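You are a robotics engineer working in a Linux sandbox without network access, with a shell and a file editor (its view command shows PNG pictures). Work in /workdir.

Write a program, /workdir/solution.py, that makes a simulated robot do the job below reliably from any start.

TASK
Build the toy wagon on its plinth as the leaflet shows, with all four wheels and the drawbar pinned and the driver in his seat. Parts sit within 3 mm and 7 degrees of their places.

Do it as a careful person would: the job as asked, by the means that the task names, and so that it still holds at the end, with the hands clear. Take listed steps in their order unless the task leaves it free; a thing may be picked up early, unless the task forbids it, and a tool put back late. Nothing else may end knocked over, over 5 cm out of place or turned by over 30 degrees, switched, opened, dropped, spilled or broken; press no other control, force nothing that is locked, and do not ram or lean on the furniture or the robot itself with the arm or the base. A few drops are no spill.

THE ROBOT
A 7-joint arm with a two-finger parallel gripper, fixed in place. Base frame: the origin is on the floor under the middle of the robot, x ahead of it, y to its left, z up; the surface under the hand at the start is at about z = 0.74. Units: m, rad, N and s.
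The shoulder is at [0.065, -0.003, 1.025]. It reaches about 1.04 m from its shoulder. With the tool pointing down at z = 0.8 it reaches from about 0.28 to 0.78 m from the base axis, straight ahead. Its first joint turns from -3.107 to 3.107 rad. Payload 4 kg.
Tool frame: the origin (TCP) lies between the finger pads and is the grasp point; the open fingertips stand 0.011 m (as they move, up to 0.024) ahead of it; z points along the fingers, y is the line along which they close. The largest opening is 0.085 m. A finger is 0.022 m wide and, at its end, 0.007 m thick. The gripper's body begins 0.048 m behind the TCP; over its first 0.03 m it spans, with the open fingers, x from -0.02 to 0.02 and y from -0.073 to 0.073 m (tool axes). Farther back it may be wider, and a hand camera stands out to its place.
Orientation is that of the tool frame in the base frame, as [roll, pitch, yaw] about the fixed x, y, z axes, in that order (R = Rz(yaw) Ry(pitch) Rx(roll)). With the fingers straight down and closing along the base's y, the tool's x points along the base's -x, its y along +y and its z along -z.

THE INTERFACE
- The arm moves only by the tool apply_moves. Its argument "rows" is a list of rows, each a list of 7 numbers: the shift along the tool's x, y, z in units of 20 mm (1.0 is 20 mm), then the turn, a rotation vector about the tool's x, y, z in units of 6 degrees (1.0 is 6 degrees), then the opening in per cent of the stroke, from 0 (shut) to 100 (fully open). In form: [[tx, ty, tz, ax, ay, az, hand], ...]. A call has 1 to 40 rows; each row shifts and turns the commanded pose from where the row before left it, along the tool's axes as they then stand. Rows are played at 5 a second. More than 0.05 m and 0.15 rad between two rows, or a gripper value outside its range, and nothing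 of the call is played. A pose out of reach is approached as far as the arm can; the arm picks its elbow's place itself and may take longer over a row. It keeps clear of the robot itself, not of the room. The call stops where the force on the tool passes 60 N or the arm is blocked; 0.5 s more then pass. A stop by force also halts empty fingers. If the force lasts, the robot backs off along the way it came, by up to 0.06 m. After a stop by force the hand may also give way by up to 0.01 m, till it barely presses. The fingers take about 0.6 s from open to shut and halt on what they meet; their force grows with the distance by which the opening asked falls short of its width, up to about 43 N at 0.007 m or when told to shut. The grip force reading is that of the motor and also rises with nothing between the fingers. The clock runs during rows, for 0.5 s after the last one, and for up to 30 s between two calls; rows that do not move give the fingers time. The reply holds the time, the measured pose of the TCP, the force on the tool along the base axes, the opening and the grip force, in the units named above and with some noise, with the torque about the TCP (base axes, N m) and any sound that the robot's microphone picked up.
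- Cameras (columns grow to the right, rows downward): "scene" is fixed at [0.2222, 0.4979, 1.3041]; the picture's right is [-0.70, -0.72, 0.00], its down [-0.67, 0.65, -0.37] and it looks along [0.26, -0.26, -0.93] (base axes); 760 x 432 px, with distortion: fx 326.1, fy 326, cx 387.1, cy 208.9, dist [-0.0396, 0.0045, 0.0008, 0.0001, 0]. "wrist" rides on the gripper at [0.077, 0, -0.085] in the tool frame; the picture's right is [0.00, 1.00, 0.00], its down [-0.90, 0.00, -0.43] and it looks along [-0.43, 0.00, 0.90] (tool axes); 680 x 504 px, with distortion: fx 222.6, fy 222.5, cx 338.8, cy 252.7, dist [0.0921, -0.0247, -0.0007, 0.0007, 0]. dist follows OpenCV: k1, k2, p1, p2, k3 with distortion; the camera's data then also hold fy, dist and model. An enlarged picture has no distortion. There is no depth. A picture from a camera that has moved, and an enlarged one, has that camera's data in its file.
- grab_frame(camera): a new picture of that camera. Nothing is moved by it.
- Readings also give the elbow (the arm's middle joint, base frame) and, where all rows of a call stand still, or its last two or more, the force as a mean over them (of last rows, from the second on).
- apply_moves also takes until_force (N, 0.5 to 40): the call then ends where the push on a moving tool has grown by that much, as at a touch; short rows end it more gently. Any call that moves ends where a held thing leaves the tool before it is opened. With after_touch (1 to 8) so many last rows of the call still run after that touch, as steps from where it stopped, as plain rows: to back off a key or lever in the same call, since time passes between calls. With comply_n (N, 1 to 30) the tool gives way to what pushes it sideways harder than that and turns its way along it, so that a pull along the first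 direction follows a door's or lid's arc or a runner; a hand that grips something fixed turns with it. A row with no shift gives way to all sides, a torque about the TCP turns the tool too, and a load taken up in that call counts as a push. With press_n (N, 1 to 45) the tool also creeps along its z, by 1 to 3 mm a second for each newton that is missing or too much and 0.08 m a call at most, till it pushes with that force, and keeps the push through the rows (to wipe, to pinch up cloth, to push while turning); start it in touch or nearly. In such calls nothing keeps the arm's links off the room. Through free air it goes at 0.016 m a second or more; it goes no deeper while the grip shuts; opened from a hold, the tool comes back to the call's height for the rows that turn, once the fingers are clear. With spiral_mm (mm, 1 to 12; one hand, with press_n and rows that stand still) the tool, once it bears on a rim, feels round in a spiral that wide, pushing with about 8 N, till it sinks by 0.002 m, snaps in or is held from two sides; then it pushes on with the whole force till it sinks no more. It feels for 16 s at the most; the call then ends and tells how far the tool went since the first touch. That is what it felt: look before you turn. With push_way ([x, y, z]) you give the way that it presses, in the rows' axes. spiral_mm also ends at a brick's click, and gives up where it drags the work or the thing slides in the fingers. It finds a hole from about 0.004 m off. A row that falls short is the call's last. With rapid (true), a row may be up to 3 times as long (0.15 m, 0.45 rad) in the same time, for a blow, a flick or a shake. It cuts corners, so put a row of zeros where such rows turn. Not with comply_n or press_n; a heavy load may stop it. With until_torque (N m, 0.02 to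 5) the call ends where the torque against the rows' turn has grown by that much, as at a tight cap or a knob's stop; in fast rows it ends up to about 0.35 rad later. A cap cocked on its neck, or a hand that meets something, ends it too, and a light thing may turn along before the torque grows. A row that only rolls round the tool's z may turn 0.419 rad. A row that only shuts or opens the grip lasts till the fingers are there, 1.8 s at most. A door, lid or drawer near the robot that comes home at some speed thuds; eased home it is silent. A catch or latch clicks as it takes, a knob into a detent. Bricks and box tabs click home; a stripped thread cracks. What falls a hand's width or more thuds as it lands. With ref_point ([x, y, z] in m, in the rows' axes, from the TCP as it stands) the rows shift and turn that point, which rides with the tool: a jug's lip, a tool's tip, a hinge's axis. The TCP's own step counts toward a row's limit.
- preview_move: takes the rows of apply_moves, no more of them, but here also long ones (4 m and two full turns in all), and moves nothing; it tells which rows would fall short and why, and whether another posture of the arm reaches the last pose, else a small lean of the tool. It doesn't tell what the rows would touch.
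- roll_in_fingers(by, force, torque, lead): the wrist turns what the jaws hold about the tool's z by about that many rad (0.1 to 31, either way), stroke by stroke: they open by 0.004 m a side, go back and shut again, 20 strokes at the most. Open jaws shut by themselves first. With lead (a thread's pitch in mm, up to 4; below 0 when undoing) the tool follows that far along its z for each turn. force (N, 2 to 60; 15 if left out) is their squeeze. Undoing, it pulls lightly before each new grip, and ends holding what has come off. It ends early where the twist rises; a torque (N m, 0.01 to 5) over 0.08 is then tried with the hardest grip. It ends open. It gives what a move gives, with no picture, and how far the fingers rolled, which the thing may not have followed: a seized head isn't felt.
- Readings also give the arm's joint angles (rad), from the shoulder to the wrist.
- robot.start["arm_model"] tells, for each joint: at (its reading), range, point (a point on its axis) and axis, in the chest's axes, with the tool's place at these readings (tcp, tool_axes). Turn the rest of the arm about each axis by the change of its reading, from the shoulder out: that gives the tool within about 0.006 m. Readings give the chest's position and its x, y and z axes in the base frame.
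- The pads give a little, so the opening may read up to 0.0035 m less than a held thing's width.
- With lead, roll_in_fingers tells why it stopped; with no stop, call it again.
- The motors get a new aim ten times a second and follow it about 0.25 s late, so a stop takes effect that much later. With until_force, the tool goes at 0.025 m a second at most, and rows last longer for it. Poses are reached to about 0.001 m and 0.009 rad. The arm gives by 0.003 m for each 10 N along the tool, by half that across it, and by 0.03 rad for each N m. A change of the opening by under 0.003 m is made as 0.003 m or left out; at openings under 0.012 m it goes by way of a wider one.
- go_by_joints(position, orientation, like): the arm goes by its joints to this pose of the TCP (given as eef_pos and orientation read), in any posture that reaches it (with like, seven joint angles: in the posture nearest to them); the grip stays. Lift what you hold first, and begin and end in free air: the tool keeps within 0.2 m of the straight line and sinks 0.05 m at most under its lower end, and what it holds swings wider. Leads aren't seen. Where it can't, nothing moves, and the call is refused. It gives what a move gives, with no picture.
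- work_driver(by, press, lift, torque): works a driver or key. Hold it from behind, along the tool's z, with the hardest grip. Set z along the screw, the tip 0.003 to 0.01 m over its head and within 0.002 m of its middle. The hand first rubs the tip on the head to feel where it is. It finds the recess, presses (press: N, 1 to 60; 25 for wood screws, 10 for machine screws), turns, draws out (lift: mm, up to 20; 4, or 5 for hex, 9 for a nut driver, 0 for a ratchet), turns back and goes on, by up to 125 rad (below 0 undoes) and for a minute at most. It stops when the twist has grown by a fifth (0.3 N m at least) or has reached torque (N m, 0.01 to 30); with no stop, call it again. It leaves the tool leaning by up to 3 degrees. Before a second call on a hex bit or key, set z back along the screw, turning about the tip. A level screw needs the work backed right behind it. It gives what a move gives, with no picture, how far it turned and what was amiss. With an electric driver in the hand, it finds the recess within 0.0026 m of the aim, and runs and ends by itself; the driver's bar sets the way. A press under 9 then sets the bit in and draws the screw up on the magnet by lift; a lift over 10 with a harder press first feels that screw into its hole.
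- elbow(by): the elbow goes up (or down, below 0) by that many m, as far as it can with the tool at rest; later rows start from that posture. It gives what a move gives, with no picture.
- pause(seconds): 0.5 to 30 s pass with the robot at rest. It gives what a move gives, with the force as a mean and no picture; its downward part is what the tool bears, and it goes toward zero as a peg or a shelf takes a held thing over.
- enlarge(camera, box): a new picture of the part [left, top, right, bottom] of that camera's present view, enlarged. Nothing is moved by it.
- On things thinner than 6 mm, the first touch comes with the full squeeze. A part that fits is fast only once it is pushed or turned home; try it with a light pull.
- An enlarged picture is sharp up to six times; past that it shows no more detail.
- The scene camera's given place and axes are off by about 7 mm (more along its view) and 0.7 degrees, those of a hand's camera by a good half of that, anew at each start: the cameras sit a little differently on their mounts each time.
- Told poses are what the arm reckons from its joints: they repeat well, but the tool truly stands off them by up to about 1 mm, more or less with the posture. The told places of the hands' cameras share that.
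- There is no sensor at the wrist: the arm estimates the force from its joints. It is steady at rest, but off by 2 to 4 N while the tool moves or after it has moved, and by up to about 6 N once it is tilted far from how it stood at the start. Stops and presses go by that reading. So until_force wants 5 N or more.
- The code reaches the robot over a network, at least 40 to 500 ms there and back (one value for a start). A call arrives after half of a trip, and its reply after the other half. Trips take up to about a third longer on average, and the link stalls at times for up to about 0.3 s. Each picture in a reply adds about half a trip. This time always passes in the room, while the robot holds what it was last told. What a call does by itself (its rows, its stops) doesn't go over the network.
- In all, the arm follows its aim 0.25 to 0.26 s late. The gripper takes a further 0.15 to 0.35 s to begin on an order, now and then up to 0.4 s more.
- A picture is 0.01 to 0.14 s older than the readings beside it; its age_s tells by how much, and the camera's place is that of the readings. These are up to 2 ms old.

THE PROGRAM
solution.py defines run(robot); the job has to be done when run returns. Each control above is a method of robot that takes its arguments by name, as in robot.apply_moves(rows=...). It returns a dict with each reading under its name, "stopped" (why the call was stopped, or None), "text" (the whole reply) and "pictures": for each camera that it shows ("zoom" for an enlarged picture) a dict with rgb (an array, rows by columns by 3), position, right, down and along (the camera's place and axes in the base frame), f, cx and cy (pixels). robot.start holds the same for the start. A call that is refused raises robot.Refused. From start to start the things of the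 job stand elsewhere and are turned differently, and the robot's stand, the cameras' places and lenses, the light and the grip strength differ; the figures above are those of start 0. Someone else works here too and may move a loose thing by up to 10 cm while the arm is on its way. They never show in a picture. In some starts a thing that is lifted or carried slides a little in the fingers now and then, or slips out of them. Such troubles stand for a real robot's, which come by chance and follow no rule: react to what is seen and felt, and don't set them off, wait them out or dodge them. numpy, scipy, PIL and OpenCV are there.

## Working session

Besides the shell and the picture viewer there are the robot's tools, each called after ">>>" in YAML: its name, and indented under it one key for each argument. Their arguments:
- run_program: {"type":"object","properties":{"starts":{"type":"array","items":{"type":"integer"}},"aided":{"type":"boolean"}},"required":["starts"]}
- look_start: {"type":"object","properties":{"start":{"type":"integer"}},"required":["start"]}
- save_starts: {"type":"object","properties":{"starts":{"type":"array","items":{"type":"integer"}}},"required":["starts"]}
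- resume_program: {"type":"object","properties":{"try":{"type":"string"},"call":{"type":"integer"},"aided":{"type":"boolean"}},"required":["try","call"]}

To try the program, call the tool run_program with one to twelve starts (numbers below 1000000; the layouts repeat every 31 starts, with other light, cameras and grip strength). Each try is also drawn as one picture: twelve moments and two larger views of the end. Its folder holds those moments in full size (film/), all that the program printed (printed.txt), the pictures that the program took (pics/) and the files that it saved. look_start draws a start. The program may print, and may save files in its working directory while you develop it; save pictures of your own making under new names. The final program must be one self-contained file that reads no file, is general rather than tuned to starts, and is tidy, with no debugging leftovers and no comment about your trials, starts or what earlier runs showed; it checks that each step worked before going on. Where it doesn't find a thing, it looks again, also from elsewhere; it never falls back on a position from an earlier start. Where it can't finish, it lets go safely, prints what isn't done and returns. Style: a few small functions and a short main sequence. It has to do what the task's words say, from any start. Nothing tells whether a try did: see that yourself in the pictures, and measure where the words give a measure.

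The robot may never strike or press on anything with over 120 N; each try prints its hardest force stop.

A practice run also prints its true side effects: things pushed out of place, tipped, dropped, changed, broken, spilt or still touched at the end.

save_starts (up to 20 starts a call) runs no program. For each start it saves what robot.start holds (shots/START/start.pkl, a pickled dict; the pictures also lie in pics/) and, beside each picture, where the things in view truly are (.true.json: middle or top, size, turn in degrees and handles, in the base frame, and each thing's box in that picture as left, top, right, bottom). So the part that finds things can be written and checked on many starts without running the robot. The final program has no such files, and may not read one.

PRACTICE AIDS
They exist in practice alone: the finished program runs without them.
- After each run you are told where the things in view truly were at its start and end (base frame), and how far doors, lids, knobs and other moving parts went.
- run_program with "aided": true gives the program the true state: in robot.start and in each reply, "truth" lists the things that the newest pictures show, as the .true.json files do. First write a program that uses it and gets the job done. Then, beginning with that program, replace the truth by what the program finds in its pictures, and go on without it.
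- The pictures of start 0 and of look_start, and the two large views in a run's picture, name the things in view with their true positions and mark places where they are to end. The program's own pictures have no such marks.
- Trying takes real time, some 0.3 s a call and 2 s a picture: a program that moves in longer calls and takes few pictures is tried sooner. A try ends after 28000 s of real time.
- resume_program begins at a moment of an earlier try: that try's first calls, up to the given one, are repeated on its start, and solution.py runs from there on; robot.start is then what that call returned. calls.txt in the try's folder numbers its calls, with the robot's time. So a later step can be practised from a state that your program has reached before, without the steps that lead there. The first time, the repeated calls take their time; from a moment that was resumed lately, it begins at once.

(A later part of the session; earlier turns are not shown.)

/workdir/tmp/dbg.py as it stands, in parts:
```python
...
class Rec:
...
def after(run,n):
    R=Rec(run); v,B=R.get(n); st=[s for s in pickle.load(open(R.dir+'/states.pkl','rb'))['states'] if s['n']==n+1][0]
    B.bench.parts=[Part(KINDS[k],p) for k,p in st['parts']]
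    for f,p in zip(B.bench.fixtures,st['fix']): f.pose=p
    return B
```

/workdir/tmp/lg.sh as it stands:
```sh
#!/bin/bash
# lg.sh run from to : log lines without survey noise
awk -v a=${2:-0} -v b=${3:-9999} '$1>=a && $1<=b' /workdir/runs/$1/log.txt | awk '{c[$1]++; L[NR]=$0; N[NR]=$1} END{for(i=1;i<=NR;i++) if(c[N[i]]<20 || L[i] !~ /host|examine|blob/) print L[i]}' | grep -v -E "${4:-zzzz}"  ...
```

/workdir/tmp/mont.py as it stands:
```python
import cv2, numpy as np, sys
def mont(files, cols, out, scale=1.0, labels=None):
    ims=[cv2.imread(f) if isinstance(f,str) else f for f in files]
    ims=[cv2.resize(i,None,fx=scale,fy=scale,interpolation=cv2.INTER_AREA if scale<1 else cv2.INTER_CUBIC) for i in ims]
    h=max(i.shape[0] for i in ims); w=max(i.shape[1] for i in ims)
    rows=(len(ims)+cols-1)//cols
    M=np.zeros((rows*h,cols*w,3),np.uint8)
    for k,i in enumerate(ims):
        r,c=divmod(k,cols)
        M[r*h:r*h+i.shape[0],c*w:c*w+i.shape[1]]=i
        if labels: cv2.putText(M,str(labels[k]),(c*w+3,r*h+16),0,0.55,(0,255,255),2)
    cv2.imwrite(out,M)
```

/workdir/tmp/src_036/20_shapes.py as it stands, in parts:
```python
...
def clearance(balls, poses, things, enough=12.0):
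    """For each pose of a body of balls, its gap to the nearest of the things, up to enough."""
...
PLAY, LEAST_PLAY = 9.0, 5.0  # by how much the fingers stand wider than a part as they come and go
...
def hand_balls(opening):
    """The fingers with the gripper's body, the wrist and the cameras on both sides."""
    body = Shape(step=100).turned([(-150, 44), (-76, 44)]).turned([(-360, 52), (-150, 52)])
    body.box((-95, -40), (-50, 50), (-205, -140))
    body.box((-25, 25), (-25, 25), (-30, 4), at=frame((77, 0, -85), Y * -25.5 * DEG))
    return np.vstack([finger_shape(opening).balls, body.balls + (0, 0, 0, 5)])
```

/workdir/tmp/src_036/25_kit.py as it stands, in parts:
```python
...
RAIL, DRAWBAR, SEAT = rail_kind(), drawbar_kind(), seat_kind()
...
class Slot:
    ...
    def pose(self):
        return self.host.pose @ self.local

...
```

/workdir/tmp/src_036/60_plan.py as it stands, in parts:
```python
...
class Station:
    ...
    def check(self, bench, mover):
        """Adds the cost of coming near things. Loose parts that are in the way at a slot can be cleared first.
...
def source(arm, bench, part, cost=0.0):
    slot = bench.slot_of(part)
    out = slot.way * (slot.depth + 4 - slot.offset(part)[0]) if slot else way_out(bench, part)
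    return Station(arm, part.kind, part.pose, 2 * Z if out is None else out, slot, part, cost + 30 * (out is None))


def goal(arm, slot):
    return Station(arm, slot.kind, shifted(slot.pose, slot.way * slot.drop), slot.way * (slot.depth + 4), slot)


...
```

```bash
cd /workdir && cat src/60_plan.py
```

```text
# ---------------------------------------------------------------- choosing grips

BACK = 50.0  # how far along its own axis the open hand stands off a part before and after a grip
TRANSFER = 9.0  # what it costs to take a part up once more, against the costs of awkward poses and narrow gaps


class Station:
    """A pose where a part is taken or left, with the tool's pose and its cost for every grip and symmetric turn."""

    def __init__(self, arm, kind, pose, out, slot=None, part=None, cost=0.0):
        if kind.is_round:
            level = pose[2, :3] if abs(pose[2, 2]) < 0.97 else pose[0, :3]
            pose = pose @ frame(turn=Z * heading(level))
        self.kind, self.pose, self.out, self.slot, self.part, self.is_checked = kind, pose, out, slot, part, False
        self.tools = pose @ kind.same[:, None] @ kind.grips
        passed = self.tools, shifted(self.tools, out + 45 * Z), shifted(self.tools @ frame(Z * -BACK), 25 * Z)
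        self.costs = cost + np.mean([arm.strain(tools) for tools in passed], axis=0)
        if slot and slot.is_tight:
            self.costs[:, 1::2] = self.costs[:, kind.grips[:, 2, 2] > -np.cos(15.5 * DEG)] = np.inf

    def check(self, bench, mover):
        """Adds the cost of coming near things. Loose parts that are in the way at a slot can be cleared first.
        Gives the least cost."""
        things = bench.others(self.part or mover)
        loose = [thing for thing in things if self.slot and not self.part and bench.is_loose(thing)]
        things, is_tight = [thing for thing in things if thing not in loose], self.slot and self.slot.is_tight
        play = 0 if is_tight else LEAST_PLAY if self.part else PLAY
        for width, shift in product(np.unique(self.kind.widths), (0 * Z, self.out, self.out + 20 * Z)):
            chosen = (self.kind.widths == width) & np.isfinite(self.costs)
            balls, tools = hand_balls(width + play), shifted(self.tools[chosen], shift)
            gaps = clearance(balls, tools, things, 5)
            gaps[clearance(balls, tools, bench.floors[1:], 1) < 0.4] = 0
            crowded = clearance(balls, tools, loose, 3) < 3
            self.costs[chosen] += np.where(gaps > 0.5, (5 - gaps) ** 2 / 5 + TRANSFER * crowded, np.inf)
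        if is_tight:
            self.costs = np.mean([np.roll(self.costs, twist, axis=0) for twist in (-1, 0, 1)], axis=0)
        self.is_checked = True
        return (self.costs + self.kind.costs).min()

    def grip_costs(self):
        return self.costs.min(axis=0) + (not self.is_checked)

    def tool(self, grip):
        return self.tools[self.costs[:, grip].argmin(), grip]


def way_out(bench, part):
    """The shortest slide after which a loose part can be lifted, or None if it is boxed in."""
    things = bench.others(part)
    least = min(2, clearance(part.shape.balls, part.pose, things)[0] - 0.5)
    for slide in [0 * X] + [length * way for length in range(10, 110, 10) for way in ring(12)]:
        path = [slide * share + 2 * Z for share in (0.25, 0.5, 0.75)] + [slide + rise * Z for rise in range(2, 80, 6)]
        if clearance(part.shape.balls, [shifted(part.pose, step) for step in path], things, 3).min() >= least:
            return slide + 2 * Z
    return None


def free_spots(bench, mover, count=3):
    """Points of the board, off the wagon's sides and front, with most room around them."""
    points = np.array([(x, y, BOARD + 5) for x in range(-180, 70, 10) for y in range(-390, 400, 10) if abs(y) > 80])
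    room = np.min([thing.distance(points) for thing in bench.others(mover)], axis=0)
    room = np.minimum(room, norm(np.maximum(np.abs(points[:, :2]) - (100, 135), 0)))
    room = np.minimum(room, np.minimum(points[:, 0] - BOARD_X[0], BOARD_X[1] - points[:, 0]) + 10)
    room -= np.abs(points[:, 1]) / 25
    for _ in range(count):
        best = points[room.argmax()]
        room[norm(points - best) < 150] = -np.inf
        yield best - 5 * Z


def source(arm, bench, part, cost=0.0):
    slot = bench.slot_of(part)
    out = slot.way * (slot.depth + 4 - slot.offset(part)[0]) if slot else way_out(bench, part)
    return Station(arm, part.kind, part.pose, 2 * Z if out is None else out, slot, part, cost + 30 * (out is None))


def goal(arm, slot):
    return Station(arm, slot.kind, shifted(slot.pose, slot.way * slot.drop), slot.way * (slot.depth + 4), slot)


def spots(arm, bench, kind, mover):
    """Stations on the free board, where a part stays clear of everything and of the edges."""
    for spot, up, yaw in product(free_spots(bench, mover), kind.ups[:kind.steady], range(0, 360, 30)):
        laid = Part(kind, kind.lying(up, yaw * DEG, spot))
        is_on_board = bench.floors[1].distance(laid.corners * (1, 1, 0) + BENCH * Z).max() < 0
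        if (yaw == 0 or up[0] or not kind.is_round) and is_on_board:
            gap = clearance(laid.shape.balls, laid.pose, bench.others(mover), 20)[0]
            if gap > 6 and not any(blocks(laid, slot) for slot in bench.open_places()):
                yield Station(arm, kind, laid.pose, 2 * Z, cost=(20 - gap) / 4)


def blocks(part, slot):
    """Whether a loose part lies in the way of what goes into the slot."""
    if norm(part.middle - slot.pose[:3, 3]) > 220:
        return False
    path = [shifted(slot.pose, slot.way * out) for out in np.linspace(0, slot.depth + 12, 8)]
    return clearance(slot.kind.shape.balls, path, [part], 4).min() < 4


def is_hemmed_in(arm, bench, part, slot):
    """Whether a loose part would be hard to grip beside what goes into the slot, and can still be got away."""
    seated = Part(slot.kind, slot.pose)
    if clearance(part.shape.balls, part.pose, [seated], 45)[0] >= 45:
        return False
    bench.parts.append(seated)
    cost = source(arm, bench, part).check(bench, part)
    bench.parts.remove(seated)
    return cost > 10 and bool(plan_aside(arm, bench, part) or next(shoves(arm, bench, part), None))


def next_transfer(bench, sources, stops, goals):
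    """The first transfer of the cheapest way from a source to a goal: where from, by which grip and where to.
    Each stop pairs a station where the part can be left with that where it is taken up again."""
    mover = sources[0].part if len(sources) == 1 else None
    extra = sources[0].kind.costs + TRANSFER
    puts, takes = goals + [stop[0] for stop in stops], [stop[1] for stop in stops] + sources
    while True:
        put_costs, take_costs = (np.array([station.grip_costs() for station in group]) for group in (puts, takes))
        remaining = np.full(len(takes), np.inf)
        for _ in range(5):
            onward = put_costs + np.r_[np.zeros(len(goals)), remaining[:len(stops)]][:, None]
            totals = take_costs + extra + onward.min(axis=0)
            remaining = totals.min(axis=1)
        take, route = len(stops) + remaining[len(stops):].argmin(), []
        if not np.isfinite(remaining[take]):
            return None
        while take >= 0 and len(route) < 5:
            grip = totals[take].argmin()
            put = onward[:, grip].argmin()
            route.append((takes[take], grip, puts[put]))
            take = put - len(goals)
        unchecked = {station for transfer in route for station in transfer[::2] if not station.is_checked}
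        if not unchecked:
            if DEBUG: print('  route', round(remaining[len(stops):].min(), 1), [(a.pose[:3, 3].round().tolist(), int(g), b.pose[:3, 3].round().tolist()) for a, g, b in route])
            return route[0]
        for station in unchecked:
            station.check(bench, mover)


def plan_for(arm, bench, parts, slot):
    """The next transfer that brings one of the parts nearer to the slot, or None."""
    sources = [source(arm, bench, part, norm(part.middle - slot.pose[:3, 3]) / 100) for part in parts]
    stops = [(station, station) for station in spots(arm, bench, slot.kind, parts[0] if len(parts) == 1 else None)]
    stops += [(goal(arm, holder), Station(arm, slot.kind, holder.pose, holder.way * holder.depth, holder))
              for holder in bench.holders if holder.kind is slot.kind and not bench.part_in(holder)]
    return next_transfer(bench, sources, stops, [goal(arm, slot)])


def plan_aside(arm, bench, part):
    """The transfer that takes a part out of the way, or None."""
    goals = list(spots(arm, bench, part.kind, part))
    goals += [goal(arm, holder) for holder in bench.holders if holder.kind is part.kind and not bench.part_in(holder)]
    return next_transfer(bench, [source(arm, bench, part)], [], goals) if goals else None


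def plan_release(arm, bench, part, hand):
    """The tool's pose that has a held part, however it hangs, as low on a free spot as it gets."""
    options = []
    for spot, spin, lean in product(free_spots(bench, None), range(0, 360, 30), range(-45, 46, 15)):
        tool = upright(spin * DEG) @ frame(turn=Y * lean * DEG)
        laid = Thing(part.shape, tool @ inv(arm.tool) @ part.pose)
        foot = min(laid.corners[:, 2].min(), lowest(hand, tool) - 1)
        tool = shifted(tool, spot - np.r_[laid.middle[:2], foot])
        cost = arm.strain(shifted(tool, 60 * Z)) + (laid.middle[2] - foot) / 2 - clearance(hand, tool, bench.others())
        options.append((cost[0], tool))
    return min(options, key=lambda option: option[0])[1]


def helpful_shifts(arm, bench, part, floor, ways):
    """The shifts along the level ways that bring a loose part to where it is easier to grip, the best first."""
    things = bench.others(part) + [bench.floors[1]] * (floor is bench.floors[2])
    lengths, options = np.arange(0, 95, 5), []
    for way in ways:
        poses = [shifted(part.pose, length * way) for length in lengths]
        gaps = clearance(part.shape.balls, poses, things, 30)
        under = (part.centre + np.outer(lengths, way)) * (1, 1, 0) + floor.middle[2] * Z
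        margins = -floor.distance(under)
        count = np.minimum.accumulate((gaps > min(gaps[0] - 1, 3)) & (margins > min(margins[0] - 1, 25))).sum()
        costs = np.maximum(norm((under - arm.shoulder)[:, :2]) - 620, 0) / 6 + lengths / 10 - (gaps + margins) / 4
        stations = [Station(arm, part.kind, pose, 2 * Z, part=part) for pose in poses[:count:2]]
        costs = costs[:count:2] + [min(station.check(bench, part), 40) for station in stations]
        if costs.min() < costs[0] - 1:
            options.append((costs.min(), lengths[2 * costs.argmin()] * way))
    return [shift for _, shift in sorted(options, key=lambda option: option[0])]


def tips_on(point, spin, lean):
    """The tool's pose that has the lowest part of the shut fingertips at a point."""
    tool = frame(turn=lean) @ upright(spin)
    corners = moved(tool, CORNERS * (PAD_HALF_WIDTH, 7, 0) + Z * fingertip(0))
    return shifted(tool, point - corners[corners[:, 2] < corners[:, 2].min() + 0.5].mean(axis=0))


def rolls(arm, bench, part, floor):
    """Strokes that roll a lying round part under the fingertips; it goes half as far as they do."""
    pose, half, _ = max(part.shape.solids, key=lambda solid: solid[1].prod())
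    top, side = (part.pose @ pose)[:3, 3] + half[0] * Z, unit(np.cross(Z, part.pose[:3, 2]))
    for shift in helpful_shifts(arm, bench, part, floor, (side, -side)):
        way = unit(shift)
        for lead, lean, flip in product((8, 2, -3), (0, 15, -15, 30, -30), (0, np.pi)):
            start = tips_on(top - lead * way, heading(way) + flip, way * lean * DEG)
            yield start, way * 2 * min(lead + 8, norm(shift)), 3.5


def topples(bench, part):
    """Strokes that tip a rail over from its edge onto its face."""
    for side, along, spin, lean in product((1, -1), (0, 30, -30), range(0, 360, 90), (0, 25, -25)):
        way, top = side * part.pose[:3, 2], moved(part.pose, along * X) + 5 * Z
        if clearance(part.shape.balls, shifted(part.pose, 21 * way), bench.others(part))[0] > 0:
            yield tips_on(top - 21 * way, heading(way) + spin * DEG, way * lean * DEG), 23 * way, 0.0


def pushes(arm, bench, part, floor, ways):
    """Strokes that push a part along one of the ways, aimed at its centre of mass."""
    leans = [0 * Z] + [way * angle * DEG for angle in (20, 35, 50) for way in ring(12)]
    foot = np.r_[part.centre[:2], floor.pose[2, 3] + 2.5]
    tools = np.array([tips_on(foot, spin * DEG, lean) for lean, spin in product(leans, range(0, 360, 45))])
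    tools = tools[lowest(hand_balls(0), tools) > foot[2] - 1]
    for shift in helpful_shifts(arm, bench, part, floor, ways):
        way = unit(shift)
        costs = arm.strain(shifted(tools, 60 * Z - 30 * way)) + 4 * np.abs(way @ tools[:, :3, :2]).min(axis=1)
        for tool in tools[np.argsort(costs)[:np.sum(costs < 12)]]:
            backs = np.array([shifted(tool, -way * back) for back in range(110, 0, -2)])
            yield backs[np.argmax(clearance(hand_balls(0), backs, [part], 4) < 4) - 1], shift + 5 * way, 0.0


def shoves(arm, bench, part):
    """The ways to move a loose part that can't be gripped with the shut fingers: where they start, their stroke and
    by how much they press down. A part that can roll is not pushed sideways, for it may jam and shoot off."""
    floor = min(bench.floors, key=lambda floor: abs(floor.pose[2, 3] - part.corners[:, 2].min()))
    balls, things = hand_balls(0), bench.others(part) + bench.floors[1:]
    axis, is_lying = unit(part.pose[:3, 2] * (1, 1, 0)), abs(part.pose[2, 2]) < 0.5
    if is_lying and part.kind.is_round:
        strokes = chain(rolls(arm, bench, part, floor), pushes(arm, bench, part, floor, (axis, -axis)))
    else:
        strokes = pushes(arm, bench, part, floor, moved(frame(turn=Z * 7.5 * DEG), ring(24)))
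    for start, stroke, press in chain(topples(bench, part) if is_lying and part.kind is RAIL else (), strokes):
        path = [shifted(start, stroke * share) for share in np.linspace(0, 1, 8)]
        rises = np.array([shifted(pose, rise * Z) for pose in (start, path[-1]) for rise in (15, 30, 50)])
        if arm.strain(rises).max() < 12 and clearance(balls, [*path, *rises], things, 2).min() > 1:
            if clearance(balls, rises[:3], [part], 3).min() > 2:
                yield start, stroke, press
```

```bash
cd /workdir && tmp/lg.sh 036_start21 770 1270 'host|examine|blob|track|loose|stopped|wood' | cut -c1-200 | head -90
```

```text
 770 shut 20 of 20 [-0.2 -0.5 -0.1] [2.4 -2.2 -0.5]
 774 in hand [0.2 0. -0.1] [0.3 0.2 -0.2] 0.99 1
 777 pushed [0.7 0.2 0.2] of 12 [1. -1. 4.1]
 781 STEP 16 seat
 781 route 11.5 [([-161, -150, -50], 9, [-53, 0, 0])]
 787 shut 56 of 56 [-0.1 0.2 -0.3] [2. -1.3 0.4]
 789 DROP seat
 790 Setback: the seat has slipped out of the fingers
 804 STEP 16 seat
 804 route 34.9 [([-59, -5, 15], 75, [-150, -384, -48]), ([-150, -384, -48], 2, [-52, -0, -0])]
 809 STEP 16 seat
 809 route 34.8 [([-59, -5, 15], 75, [-150, -384, -48]), ([-150, -384, -48], 2, [-52, -0, -0])]
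 815 shut 56 of 56 [-0.4 -0.8 -0.7] [3.1 -1.6 -1.6]
 822 STEP 16 seat
 822 route 37.1 [([-151, -385, -48], 76, [-150, -384, -48]), ([-150, -384, -48], 2, [-52, -0, -0])]
 827 STEP 16 seat
 827 route 37.1 [([-151, -385, -48], 76, [-150, -384, -48]), ([-150, -384, -48], 2, [-52, -0, -0])]
 833 shut 56 of 56 [-0.8 -0.4 -0.5] [1.6 -2.6 -1. ]
 836 DROP seat
 837 Setback: the seat has slipped out of the fingers
 852 STEP 16 seat
 852 route 37.1 [([-151, -388, -48], 77, [-150, -384, -48]), ([-150, -384, -48], 2, [-52, 0, -0])]
 857 STEP 16 seat
 857 route 37.1 [([-151, -387, -48], 77, [-150, -384, -48]), ([-150, -384, -48], 2, [-52, 0, -0])]
 863 shut 56 of 56 [0.4 0.1 -0.5] [2.2 -2. -0.2]
 871 STEP 16 seat
 871 route 37.1 [([-149, -385, -48], 77, [-150, -384, -48]), ([-150, -384, -48], 2, [-52, 0, -0])]
 875 STEP 16 seat
 875 route 37.1 [([-149, -385, -48], 77, [-150, -384, -48]), ([-150, -384, -48], 2, [-52, 0, -0])]
 881 shut 56 of 56 [-0.3 0.1 -0.5] [2.7 -0.3 0.1]
 883 DROP seat
 884 Setback: the seat has slipped out of the fingers
 900 STEP 16 seat
 900 route 38 [([-151, -388, -48], 78, [-150, -384, -48]), ([-150, -384, -48], 2, [-52, 0, -0])]
 905 STEP 16 seat
 905 route 38 [([-151, -386, -48], 78, [-150, -384, -48]), ([-150, -384, -48], 2, [-52, 0, -0])]
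 911 shut 56 of 56 [-0.1 0.3 -0.8] [2.8 -1.9 2.6]
 919 STEP 16 seat
 919 route 37.9 [([-150, -384, -48], 74, [-150, -384, -48]), ([-150, -384, -48], 2, [-52, 0, -0])]
 923 STEP 16 seat
 923 route 37.9 [([-150, -384, -48], 78, [-150, -384, -48]), ([-150, -384, -48], 2, [-52, 0, -0])]
 929 shut 56 of 56 [0.6 0.4 -0. ] [4. -1.7 -0.5]
 936 STEP 16 seat
 936 route 38 [([-151, -385, -48], 78, [-150, -384, -48]), ([-150, -384, -48], 2, [-52, 0, -0])]
 940 STEP 16 seat
 940 route 38 [([-151, -385, -48], 78, [-150, -384, -48]), ([-150, -384, -48], 2, [-52, 0, -0])]
 946 shut 56 of 56 [0.2 0.1 -0.2] [3.7 -1.2 -0.7]
 953 STEP 16 seat
 953 route 38 [([-151, -384, -48], 78, [-150, -384, -48]), ([-150, -384, -48], 2, [-52, 0, -0])]
 957 STEP 16 seat
 957 route 38 [([-151, -384, -48], 78, [-150, -384, -48]), ([-150, -384, -48], 2, [-52, 0, -0])]
 963 shut 56 of 56 [0.7 -0.3 -0.7] [3.7 -1.2 2.4]
 970 STEP 16 seat
 970 route 38 [([-151, -385, -48], 78, [-150, -384, -48]), ([-150, -384, -48], 2, [-52, 0, -0])]
 974 STEP 16 seat
 974 route 38 [([-151, -385, -48], 78, [-150, -384, -48]), ([-150, -384, -48], 2, [-52, 0, -0])]
 980 shut 56 of 56 [0.5 -0.6 0.2] [3.5 -2.5 0.4]
 982 DROP seat
 983 Setback: the seat has slipped out of the fingers
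 998 STEP 16 seat
 998 route 14.1 [([-141, -379, -54], 7, [-52, -0, -0])]
1002 STEP 16 seat
1002 route 14.1 [([-141, -379, -54], 7, [-52, -0, -0])]
1008 shut 56 of 56 [0.7 -0.4 -0.2] [4. -1.3 -0.1]
1010 DROP seat
1011 Setback: the seat has slipped out of the fingers
1025 STEP 16 seat
1025 route 37.7 [([-152, -359, -48], 79, [-150, -384, -48]), ([-150, -384, -48], 2, [-52, -0, 0])]
1030 STEP 16 seat
1030 route 37.7 [([-152, -357, -48], 79, [-150, -384, -48]), ([-150, -384, -48], 2, [-52, -0, 0])]
1036 shut 56 of 56 [0.6 -0.1 -0.7] [3.4 -1.7 0.1]
1044 STEP 16 seat
1044 route 38 [([-150, -384, -48], 79, [-150, -384, -48]), ([-150, -384, -48], 2, [-52, -0, 0])]
1048 STEP 16 seat
1048 route 38 [([-151, -384, -48], 79, [-150, -384, -48]), ([-150, -384, -48], 2, [-52, -0, 0])]
1054 shut 56 of 56 [1. -0.7 0.4] [3.5 -2.7 0.2]
1056 DROP seat
1057 Setback: the seat has slipped out of the fingers
1072 STEP 16 seat
1072 route 38 [([-154, -387, -48], 74, [-150, -384, -48]), ([-150, -384, -48], 2, [-52, 0, 0])]
1076 STEP 16 seat
1076 route 38 [([-153, -384, -48], 74, [-150, -384, -48]), ([-150, -384, -48], 2, [-52, 0, 0])]
1082 shut 56 of 56 [0.1 0.2 -0.9] [1.8 -1.4 3.5]
1089 STEP 16 seat
1089 route 38 [([-151, -385, -48], 74, [-150, -384, -48]), ([-150, -384, -48], 2, [-52, 0, 0])]
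1093 STEP 16 seat
1093 route 38 [([-151, -384, -48], 74, [-150, -384, -48]), ([-150, -384, -48], 2, [-52, 0, 0])]
1099 shut 56 of 56 [0.8 0.4 -0.5] [2.8 -1.3 1.5]
1106 STEP 16 seat
1106 route 38 [([-150, -385, -48], 74, [-150, -384, -48]), ([-150, -384, -48], 2, [-52, 0, 0])]
```

```bash
cd /workdir && cat tmp/dbg.py tmp/show.py tmp/ev.py
```

```text
import sys,json,glob,time,pickle; sys.path.insert(0,'/workdir'); sys.path.insert(0,'/workdir/tmp')
from lib import *
import lib
from mont import mont
np.set_printoptions(precision=2,suppress=True,linewidth=170)
def loadpic(f):
    c=json.load(open(f.replace('.png','.json'))); c['rgb']=cv2.imread(f)[...,::-1].copy()
    for k in('position','right','down','along'): c[k]=np.array(c[k])
    return c
def overlay(view,things,others=(),gain=1.3,sc=1,im=None):
    if im is None: im=cv2.resize(np.clip(view.rgb[...,::-1]*gain,0,255).astype(np.uint8),None,fx=sc,fy=sc,interpolation=cv2.INTER_CUBIC)
    for t in things:
        p,o,g,f,gr=match_edges(t,view,[x for x in others if x is not t],0.6)
        for q,gg,ff,r in zip(view.pixels(p),g,f,gr):
            cv2.circle(im,tuple(np.round(((q+0.5)*sc-0.5)*8).astype(int)),8,(0,255,0) if ff and abs(gg)<0.3+0.8*r else (255,0,255),-1,cv2.LINE_AA,3)
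    return im
def survey(s):
    d=pickle.load(open(f'/workdir/data/survey/{s}.pkl','rb'))
    V=[View(dict(rgb=v['rgb'],f=v['f'],cx=v['centre'][0],cy=v['centre'][1]),v['camera'],Thing(finger_shape(85),v['tool']),d['white']) for v in d['views']]
    T=[]
    for v in d['views']:
        tr=v['truth']; tr=tr['things'] if isinstance(tr,dict) else tr
        for t in tr:
            c=moved(inv(d['W']),1000*np.array(t['centre']))
            if not any(n==t['name'] and norm(c-q)<9 for n,q,_ in T): T.append((t['name'],c,t))
    return d,V,T
class Rec:
    def __init__(s,run):
        s.dir='/workdir/runs/'+run; d=pickle.load(open(s.dir+'/states.pkl','rb')); s.start=d['start']; d['states']=[x for x in d['states'] if x['pos'] is not None]; s.S={x['n']:x for x in d['states']}
        F=sorted(glob.glob(s.dir+'/pics/*_zoom.png'),key=lambda f:int(f.split('/')[-1].split('_')[0]))
        k=next(i for i,f in enumerate(F) if np.allclose(json.load(open(f[:-3]+'json'))['position'],d['states'][0]['pos'],atol=1e-6))
        s.F=dict(zip(s.S,F[k:]))
    def get(s,n):
        st=s.S[n]; arm=Arm(s); arm.rebase(st['origin']); arm.mount_error=st['err']; arm.white=st['white']; arm.opening=st['opening']; arm.joints=st['joints']
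        v=arm.view_of(loadpic(s.F[n])); B=Builder(arm); b=B.bench
        b.parts=[Part(KINDS[k],p) for k,p in st['parts']]
        for f,p in zip(b.fixtures,st['fix']): f.pose=p
        if st['held']:
            k,B.grasp,B.width=st['held']; B.held=Part(KINDS[k],arm.tool@B.grasp)
        return v,B
    def raw(s,n): return cv2.imread(s.F[n])
    def truth(s,n):
        st=s.S[n]; return [(t['name'],moved(inv(st['origin']),1000*np.array(t['centre'])).round(1),t['tilt'],round(t['yaw']-heading(st['origin'][:3,0])/DEG)) for t in st['truth'] or []]
def after(run,n):
    R=Rec(run); v,B=R.get(n); st=[s for s in pickle.load(open(R.dir+'/states.pkl','rb'))['states'] if s['n']==n+1][0]
    B.bench.parts=[Part(KINDS[k],p) for k,p in st['parts']]
    for f,p in zip(B.bench.fixtures,st['fix']): f.pose=p
    return B
from dbg import *
# show.py run:n ... : pictures with the model as it stood one call later
ims=[];L=[]
for a in sys.argv[1:]:
    run,n=a.split(':'); n=int(n); R=Rec(run); v,B=R.get(n)
    nx=[s for s in pickle.load(open(R.dir+'/states.pkl','rb'))['states'] if s['n']==n+1]
    if nx:
        st=nx[0]; B.bench.parts=[Part(KINDS[k],p) for k,p in st['parts']]
        for f,p in zip(B.bench.fixtures,st['fix']): f.pose=p
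        if st['held'] and B.held: B.held.pose=B.arm.tool@st['held'][1]
    T=B.bench.parts+([B.held] if B.held else [])
    ims.append(overlay(v,T,B.bench.others()+T[-1:],gain=150/np.percentile(v.rgb,70))); L.append(a)
    if B.held: print(a,[t for t in R.truth(n) if norm(t[1]-B.held.middle)<40],B.held.middle)
mont(ims,min(len(ims),2 if len(ims)<5 else 3),'/workdir/tmp/a.png',0.85 if len(ims)<5 else 0.7,L)
from dbg import *
# ev.py RUNPREFIX... : things that moved while not held, and slips
from scipy.optimize import linear_sum_assignment as lsa
for pre in sys.argv[1:]:
  for d in sorted(glob.glob(f'/workdir/runs/{pre}*/states.pkl')):
    S=pickle.load(open(d,'rb'))['states']; out=[]; prev=None
    log=open(d.replace('states.pkl','log.txt')).read().split('\n')
    for st in S:
        if not st['truth'] or st['n']<12: continue
        o=inv(st['origin']); T=[(t['name'].split()[-1],moved(o,1000*np.array(t['centre'])),t['tilt']) for t in st['truth']]
        if prev:
            for name in {t[0] for t in T}:
                A=[t for t in prev if t[0]==name]; B=[t for t in T if t[0]==name]
                A2=[a for a in A if all(norm(a[1]-b[1])>9 for b in B)]; B2=[b for b in B if all(norm(a[1]-b[1])>9 for a in A)]
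                if len(A2)==1 and len(B2)==1:
                    held=st['held'] and KINDS[st['held'][0]].name.split()[-1]==name
                    if (not held and norm(A2[0][1]-B2[0][1])<130) or (held and st['opening']<3 ):
                        out.append('%d %s %s>%s t%s'%(st['n'],name,A2[0][1].round().astype(int).tolist(),B2[0][1].round().astype(int).tolist(),B2[0][2]))
                    elif held and any(l.startswith('%4d Setback'%st['n']) and 'slipped' in l for l in log):
                        out.append('%d SLIP %s %s>%s t%s'%(st['n'],name,A2[0][1].round().astype(int).tolist(),B2[0][1].round().astype(int).tolist(),B2[0][2]))
        prev=T
    print(d.split('/')[-2],'; '.join(out[:7]).replace(', ',','))
```

```bash
cd /workdir/tmp && export OMP_NUM_THREADS=1 && cat > a1.py <<'E'
from dbg import *
lib.DEBUG=False
R=Rec('036_start21'); n=[k for k in R.S if k<=827][-1]; B=after('036_start21',n)
seat=[p for p in B.bench.parts if p.kind is SEAT][0]
print(seat.pose.round(3))
st=source(B.arm,B.bench,seat); c0=st.costs.copy(); st.check(B.bench,seat)
g=goal(B.arm,B.bench.places[16]); g0=g.costs.copy(); g.check(B.bench,seat)
for k in list(range(0,18))+list(range(72,82)):
    fl=clearance(hand_balls(56+LEAST_PLAY),st.tools[0,k],B.bench.floors[1:],5)[0]
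    print(k,SEAT.grips[k][:3,2].round(2),SEAT.grips[k][:3,3].round(1),c0[0,k].round(1),st.costs[0,k].round(1),round(fl,2),'goal',g0[0,k].round(1),g.costs[0,k].round(1))
E
python3 a1.py; cat ../src/40_arm.py
```

```text
[[   0.01    0.5    -0.86 -150.56]
 [   0.     -0.86   -0.5  -385.12]
 [  -1.     -0.     -0.01  -48.1 ]
 [   0.      0.      0.      1.  ]]
0 [ 0.64  0.   -0.77] [-5.4  0.  24.7] 2.8 inf -0.23 goal inf inf
1 [ 0.64  0.   -0.77] [-5.4  0.  24.7] 2.8 inf -0.23 goal inf inf
2 [ 0.5   0.   -0.87] [-4.1  0.  25.1] 4.1 inf 0.04 goal 8.8 8.9
3 [ 0.5   0.   -0.87] [-4.1  0.  25.1] 4.0 inf -0.23 goal 8.3 8.4
4 [ 0.34  0.   -0.94] [-4.2  0.  24.8] inf inf 2.25 goal 2.6 2.6
5 [ 0.34  0.   -0.94] [-4.2  0.  24.8] inf inf -9.44 goal 1.3 1.3
6 [ 0.17  0.   -0.98] [-2.6  0.  23.8] inf inf -5.43 goal 2.6 2.7
7 [ 0.17  0.   -0.98] [-2.6  0.  23.8] inf inf -21.85 goal 0.1 0.1
8 [ 0.  0. -1.] [ 0.   0.  22.2] inf inf -16.01 goal 3.0 3.0
9 [ 0.  0. -1.] [ 0.   0.  22.2] inf inf -37.1 goal 0.0 0.0
10 [-0.17  0.   -0.98] [ 2.6  0.  23.8] inf inf -30.53 goal 3.3 8.2
11 [-0.17  0.   -0.98] [ 2.6  0.  23.8] inf inf -51.4 goal 0.1 5.0
12 [-0.34  0.   -0.94] [ 4.2  0.  24.8] inf inf -43.17 goal 3.8 inf
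13 [-0.34  0.   -0.94] [ 4.2  0.  24.8] inf inf -67.62 goal 0.4 inf
14 [-0.5   0.   -0.87] [ 4.1  0.  25.1] inf inf -52.34 goal 4.4 inf
15 [-0.5   0.   -0.87] [ 4.1  0.  25.1] inf inf -85.27 goal 1.0 inf
16 [-0.64  0.   -0.77] [ 5.4  0.  24.7] inf inf -63.26 goal inf inf
17 [-0.64  0.   -0.77] [ 5.4  0.  24.7] inf inf -103.83 goal inf inf
72 [0.77 0.   0.64] [-15.2   0.    3.5] 1.7 1.7 5.0 goal inf inf
73 [0.77 0.   0.64] [-15.2   0.    3.5] 1.7 1.7 5.0 goal inf inf
74 [0.94 0.   0.34] [-15.3   0.    4.2] 0.4 0.4 5.0 goal inf inf
75 [0.94 0.   0.34] [-15.3   0.    4.2] 0.4 0.4 5.0 goal inf inf
76 [1. 0. 0.] [-12.7   0.    9. ] 0.0 0.0 5.0 goal inf inf
77 [1. 0. 0.] [-12.7   0.    9. ] 0.0 0.0 5.0 goal inf inf
78 [ 0.94  0.   -0.34] [-15.3   0.   13.8] 0.5 0.5 5.0 goal inf inf
79 [ 0.94  0.   -0.34] [-15.3   0.   13.8] 0.5 0.5 5.0 goal inf inf
80 [ 0.77  0.   -0.64] [-15.2   0.   14.5] 1.8 1.8 5.0 goal inf inf
81 [ 0.77  0.   -0.64] [-15.2   0.   14.5] 1.8 1.8 5.0 goal inf inf
# ---------------------------------------------------------------- the arm

def camera_pose(picture):
    along = unit(np.array(picture["along"], float))
    return axes_frame(unit(np.cross(along, picture["right"])), along, 1000 * np.array(picture["position"]))


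def upright(spin, at=(0, 0, 0)):
    """The tool pointing down, with the camera's side toward that heading."""
    return frame(at, Z * spin) @ frame(turn=X * np.pi)


class Arm:
    """Moves and pictures. Every move starts from the last reading, so errors do not add up."""

    def __init__(self, robot):
        self.robot, self.asked, self.origin = robot, STROKE, np.eye(4)
        self.note(robot.start)
        self.lens = robot.start["pictures"]["wrist"]
        self.mount, self.mount_error = inv(self.tool) @ camera_pose(self.lens), np.eye(4)
        self.white = np.ones(3)
        model = robot.start["arm_model"]
        shoulder, elbow, wrist, tcp = 1000 * np.array([*model["point"][1::2], model["tcp"]])
        self.links = norm(elbow - shoulder), norm(wrist - elbow), norm(tcp - wrist)
        self.shoulder = 1000 * np.array(robot.start["chest position"]) + shoulder @ np.array(robot.start["chest axes"])

    def rebase(self, pose):
        """From here on, poses are counted from this one."""
        self.origin = self.origin @ pose
        self.tool, self.shoulder = inv(pose) @ self.tool, moved(inv(pose), self.shoulder)

    def note(self, reply):
        turn = Rotation.from_euler("xyz", reply["orientation"]).as_rotvec()
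        self.tool = inv(self.origin) @ frame(1000 * np.array(reply["eef_pos"]), turn)
        self.opening, self.joints = 1000 * reply["opening"], np.array(reply["joint angles"])
        self.force = np.array(reply["wrist_force"]) @ self.origin[:3, :3]
        return not reply["stopped"]

    def follow(self, poses, **options):
        """Goes through the poses, a row each. Tells whether nothing stopped it."""
        poses = [self.within_reach(pose) for pose in poses]
        while poses:
            poses = [pose for leg in zip([self.tool, *poses], poses) for pose in line(*leg, 49, 0.149)]
            piece, poses = poses[:40], poses[40:]
            steps = [inv(a) @ b for a, b in zip([self.tool, *piece], piece)]
            rows = [np.r_[step[:3, 3] / 20, turn_of(step) / (6 * DEG), 100 * self.asked / STROKE] for step in steps]
            is_free = self.note(self.robot.apply_moves(rows=np.round(rows, 5).tolist(), **options))
            if not is_free or norm((piece[-1] - self.tool)[:3, 3]) > 30:
                return False
        return True

    def move(self, pose, step=45.0, **options):
        return self.follow(line(self.tool, pose, step), **options)

    def set_fingers(self, opening):
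        self.asked = min(opening, STROKE)
        self.follow([self.tool])

    def posture(self, tools):
        """Joint angles that reach the poses with the elbow straight up, and how far the wrist is from the shoulder."""
        upper, fore, hand = self.links
        y, z = tools[..., :3, 1], tools[..., :3, 2]
        wrist = tools[..., :3, 3] - hand * z - self.shoulder
        span, ahead, side = norm(wrist), unit(wrist), unit(np.cross(Z, wrist))
        rise, drop = (np.arccos(np.clip((a * a + span ** 2 - b * b) / (2 * a * span), -1, 1))
                      for a, b in ((upper, fore), (fore, upper)))
        forearm = ahead * np.cos(drop)[..., None] - np.cross(ahead, side) * np.sin(drop)[..., None]
        hinge = unit(np.cross(forearm, z))
        hinge = hinge * np.where(dot(hinge, side) < 0, -1, 1)[..., None]
        about = [np.arctan2(dot(np.cross(a, b), axis), dot(a, b))
                 for a, b, axis in ((side, hinge, -forearm), (forearm, z, hinge), (-hinge, y, -z))]
        lower = [heading(wrist), np.arccos(ahead[..., 2]) - rise, 0 * span, rise + drop]
        return np.stack(lower + about, axis=-1), span

    def within_reach(self, pose):
        """The pose, leaned outward by as much as the arm is too short for it."""
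        at, z, hand = pose[:3, 3], pose[:3, 2], self.links[2]
        wrist = at - hand * z - self.shoulder
        lack, axis = max(norm(wrist) + 5 - sum(self.links[:2]), 0), np.cross(z, unit(wrist))
        return frame(at, axis * lack / hand / max(axis @ axis, 0.3)) @ shifted(pose, -at)

    def strain(self, tools):
        """How awkward the poses are for the arm; endless where they are out of reach or lean too far."""
        joints, span = self.posture(tools)
        twist, bend, roll = np.abs(joints[..., 4]) / DEG, joints[..., 5] / DEG, np.abs(joints[..., 6]) / DEG
        spare = sum(self.links[:2]) - span
        lean = np.arccos(np.clip(-tools[..., 2, 2], -1, 1)) / DEG
        excesses = ((45 - spare) / 18, (10 - spare) / 4, (330 - span) / 35, (twist - 55) / 20, (25 - bend) / 10,
                    (roll - 135) / 22)
        cost = sum(np.maximum(excess, 0) ** 2 for excess in excesses) + (lean / 30) ** 2
        return np.where((spare > -30) & (span > 258) & (bend < 113) & (lean < 61), cost, np.inf)

    def roll(self, tools, near=None):
        """How far the poses are rolled from where the last joint is at its middle, counted the short way to near."""
        joints = self.posture(tools)[0]
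        x, z = tools[..., :3, 0], tools[..., :3, 2]
        roll = heading(x - z * x[..., 2:] / (z[..., 2:] - 1.000001)) - joints[..., 0]
        near = joints[..., 6] if near is None else near
        return near + (roll - near + np.pi) % (2 * np.pi) - np.pi

    def swing(self, start, end):
        """Poses from start to end, rolling the way round that the last joint allows."""
        twist, bend, roll = self.posture(end)[0][4:]
        if bend * self.joints[5] < 0 and abs(self.joints[4]) > np.pi / 4:
            roll += np.pi * (np.sign(self.joints[4]) - np.sign(roll))
        ends = [np.r_[pose[:3, 3], turn_between(-Z, pose[:3, 2]), self.roll(pose, near) + self.posture(pose)[0][0]]
                for pose, near in ((start, self.joints[4] + self.joints[6]), (end, twist + roll))]
        change = ends[1] - ends[0]
        count = int(max(norm(change[:3]) / 40, (norm(change[3:6]) + abs(change[6])) / 0.14)) + 1
        return [frame(v[:3], v[3:6]) @ upright(v[6]) for v in np.linspace(*ends, count + 1)[1:]]

    def is_at(self, pose):
        return norm((pose - self.tool)[:3, 3]) < 8 and angle_between(self.within_reach(pose), self.tool) < 2 * DEG

    def raise_elbow(self):
        if abs(self.joints[2]) > 25 * DEG:
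            with suppress(self.robot.Refused):
                self.note(self.robot.elbow(by=0.3))

    def is_wound(self):
        """Whether the shoulder or the wrist has turned over."""
        return np.abs(self.joints[[2, 4]]).max() > 100 * DEG

    def rest(self):
        """A high pose at which shoulder and wrist are almost straight."""
        bearing = heading(self.tool[:3, 3] - self.shoulder)
        return frame(self.shoulder, Z * bearing) @ upright(0, (540, 0, 20)) @ frame(turn=Y * 40 * DEG)

    def unwind(self):
        """Takes an empty hand from high up to the rest pose by the joints, into a plain posture."""
        joints, pose = self.posture(self.rest())[0], self.origin @ self.rest()
        joints[0] += heading(self.origin[:3, 0])
        orientation = Rotation.from_matrix(pose[:3, :3]).as_euler("xyz")
        with suppress(self.robot.Refused):
            self.note(self.robot.go_by_joints(position=(pose[:3, 3] / 1000).tolist(), orientation=orientation.tolist(),
                                              like=joints.tolist()))

    def look(self, points=None, margin=6):
        """A picture from the hand, enlarged as far as it still takes in the points."""
        size = np.array(self.lens["rgb"].shape[1::-1])
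        middle = half = size / 2
        if points is not None:
            local = moved(inv(self.tool @ self.mount @ self.mount_error), points)
            slopes = np.clip(local[:, :2] / np.maximum(local[:, 2:], 1), -1.5, 1.5)
            bulge = np.polyval([*self.lens.get("dist", (0, 0))[1::-1], 1], np.minimum(dot(slopes, slopes), 2))
            pixels = np.clip(self.lens["f"] * slopes * bulge[:, None] + (self.lens["cx"], self.lens["cy"]), 0, size)
            half = size / 2 * np.clip(((np.ptp(pixels, axis=0) + 2 * margin) / size).max(), 1 / 6, 1)
            middle = np.clip((pixels.min(axis=0) + pixels.max(axis=0)) / 2, half, size - half)
        box = [int(round(edge)) for edge in (*(middle - half), *(middle + half))]
        return self.view_of(self.robot.enlarge(camera="wrist", box=box)["pictures"]["zoom"])

    def view_of(self, picture):
        camera = inv(self.origin) @ camera_pose(picture)
        self.tool = camera @ inv(self.mount)
        fingers = Thing(finger_shape(round(self.opening)), self.tool)
        return View(picture, camera @ self.mount_error, fingers, self.white)
```

```bash
cd /workdir/tmp && export OMP_NUM_THREADS=1; ./lg.sh 036_start5 722 845 'host|examine|track|loose|stopped' | head -60; cat tr.py; python3 tr.py 036_start5 stake | tail -8
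```

```text
 724 shut 14.8 of 15 [-0.3 -0.1 -0. ] [-0.4 0.7 1.5]
 727 DROP stake
 728 Setback: the stake has slipped out of the fingers
 740 blob stake [-220.4 588.3 -64.4] [0.99 -0.01 0.14] 0
 740 wood [-276.4 506.6 -67.3] [0.28 -0.94 -0.18] 0
 740 wood [-269.3 495.6 -75.2] [0. -1. 0.] 0
 740 wood [-281.3 516.2 -59.2] [0.34 -0.93 -0.18] 0
 740 wood [-268.7 504.3 -77.5] [-0.05 -0.99 0.14] 0
 740 wood [-269.1 495.6 -75.4] [-0.01 -1. 0.04] 0
 740 wood [-277. 516.6 -56.7] [0.16 -0.93 -0.33] 0
 744 wood [-263.2 551.4 -68.9] [0.34 -0.84 -0.42] 0.11
 744 wood [-260.1 548.6 -66.4] [0.38 -0.9 0.19] 0.01
 744 wood [-264.2 561.5 -71.1] [0.37 -0.91 -0.17] 0.11
 744 wood [-256.9 559.8 -71.4] [-0.28 -0.88 -0.39] 0.11
 744 wood [-258.9 548.6 -81. ] [-0.19 -0.94 -0.29] 0.14
 744 wood [-253.6 568.7 -70.8] [-0.35 -0.92 0.17] 0.1
 748 wood [-273.7 467.6 -63. ] [0.18 -0.9 -0.39] 0
 748 wood [-272.3 458.4 -66.6] [0.07 -0.95 -0.29] 0
 748 wood [-278.5 477.2 -50.2] [-0.14 -0.95 0.27] 0
 748 wood [-266.6 468.2 -80.9] [-0.02 -1. 0.05] 0
 748 wood [-268.6 456.6 -75.7] [-0.05 -0.99 0.12] 0
 748 wood [-274.7 477.7 -60.4] [-0.13 -0.92 0.37] 0
 752 STEP 12 stake
 752 route 14.8 [([-7, 124, -59], 15, [-8, 28, -12])]
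 756 blob stake [-16.8 155.7 -51.3] [0.98 0.03 -0.21] 0.95
 756 STEP 12 stake
 756 route 26.2 [([-26, 188, -44], 22, [-170, 56, -56]), ([-170, 56, -56], 18, [-8, 28, -12])]
 762 shut 14.8 of 15 [-0.1 -0.4 -0.1] [-0.4 1. 1. ]
 769 STEP 12 stake
 769 route 16.5 [([-170, 56, -56], 18, [-8, 28, -12])]
 773 blob stake [-170.8 90.2 -55.5] [1. 0.07 0. ] 0.96
 773 STEP 12 stake
 773 route 17.4 [([-171, 124, -56], 18, [-8, 28, -12])]
 779 shut 14.8 of 15 [0.5 0.3 0. ] [-1.2 1.1 0.8]
 783 in hand [-0.2 0.2 -0. ] [-0.1 -0.3 0.4] 0.95 1
 786 pushed [0.4 0.4 0.3] of 12 [-0.5 3.6 4.6]
 790 STEP 13 stake
 804 wood [-260.9 455.7 -76.8] [0.25 -0.97 0.04] 0.12
 804 wood [-255.7 445.2 -71.5] [0.15 -0.86 0.49] 0.19
 804 wood [-263.8 458.8 -65.9] [0.37 -0.81 -0.46] 0.06
 804 wood [-262.3 455.3 -65.1] [0.46 -0.88 0.13] 0.01
 804 wood [-254.4 444.3 -74.1] [0.35 -0.94 -0.04] 0.01
 804 wood [-265.4 462.2 -67.4] [0.45 -0.78 -0.44] 0.04
 814 blob stake [-90.9 16.5 7.4] [1. 0.07 0. ] 0
 843 Setback: no spare stake is to be seen
from dbg import *
# tr.py run word [minmove] : true track of things
run,word=sys.argv[1:3]; mv=float(sys.argv[3]) if len(sys.argv)>3 else 4
d=pickle.load(open(f'/workdir/runs/{run}/states.pkl','rb'))
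T={int(l.split()[0]):float(l.split()[1]) for l in open(f'/workdir/runs/{run}/calls.txt') if l[0].isdigit()}
seen=[]
for st in d['states']:
    if np.allclose(st['origin'],np.eye(4)): continue
    for t in st['truth'] or []:
        if word in t['name']:
            c=moved(inv(st['origin']),1000*np.array(t['centre']))
            if c[2]<-45 and not any(norm(c-q)<mv for q in seen):
                seen.append(c); print(st['n'],T.get(st['n']),c.round(),round(t['tilt']),round(t['yaw']-heading(st['origin'][:3,0])/DEG),end=' | ')
print()
640 1438.8 [ 35. 160. -49.] 106 112 | 665 1512.5 [-16. 229. -56.] 90 20 | 728 1647.6 [-16. 157. -51.] 102 18 | 766 1748.5 [-170.   91.  -55.] 90 -180 | 
```

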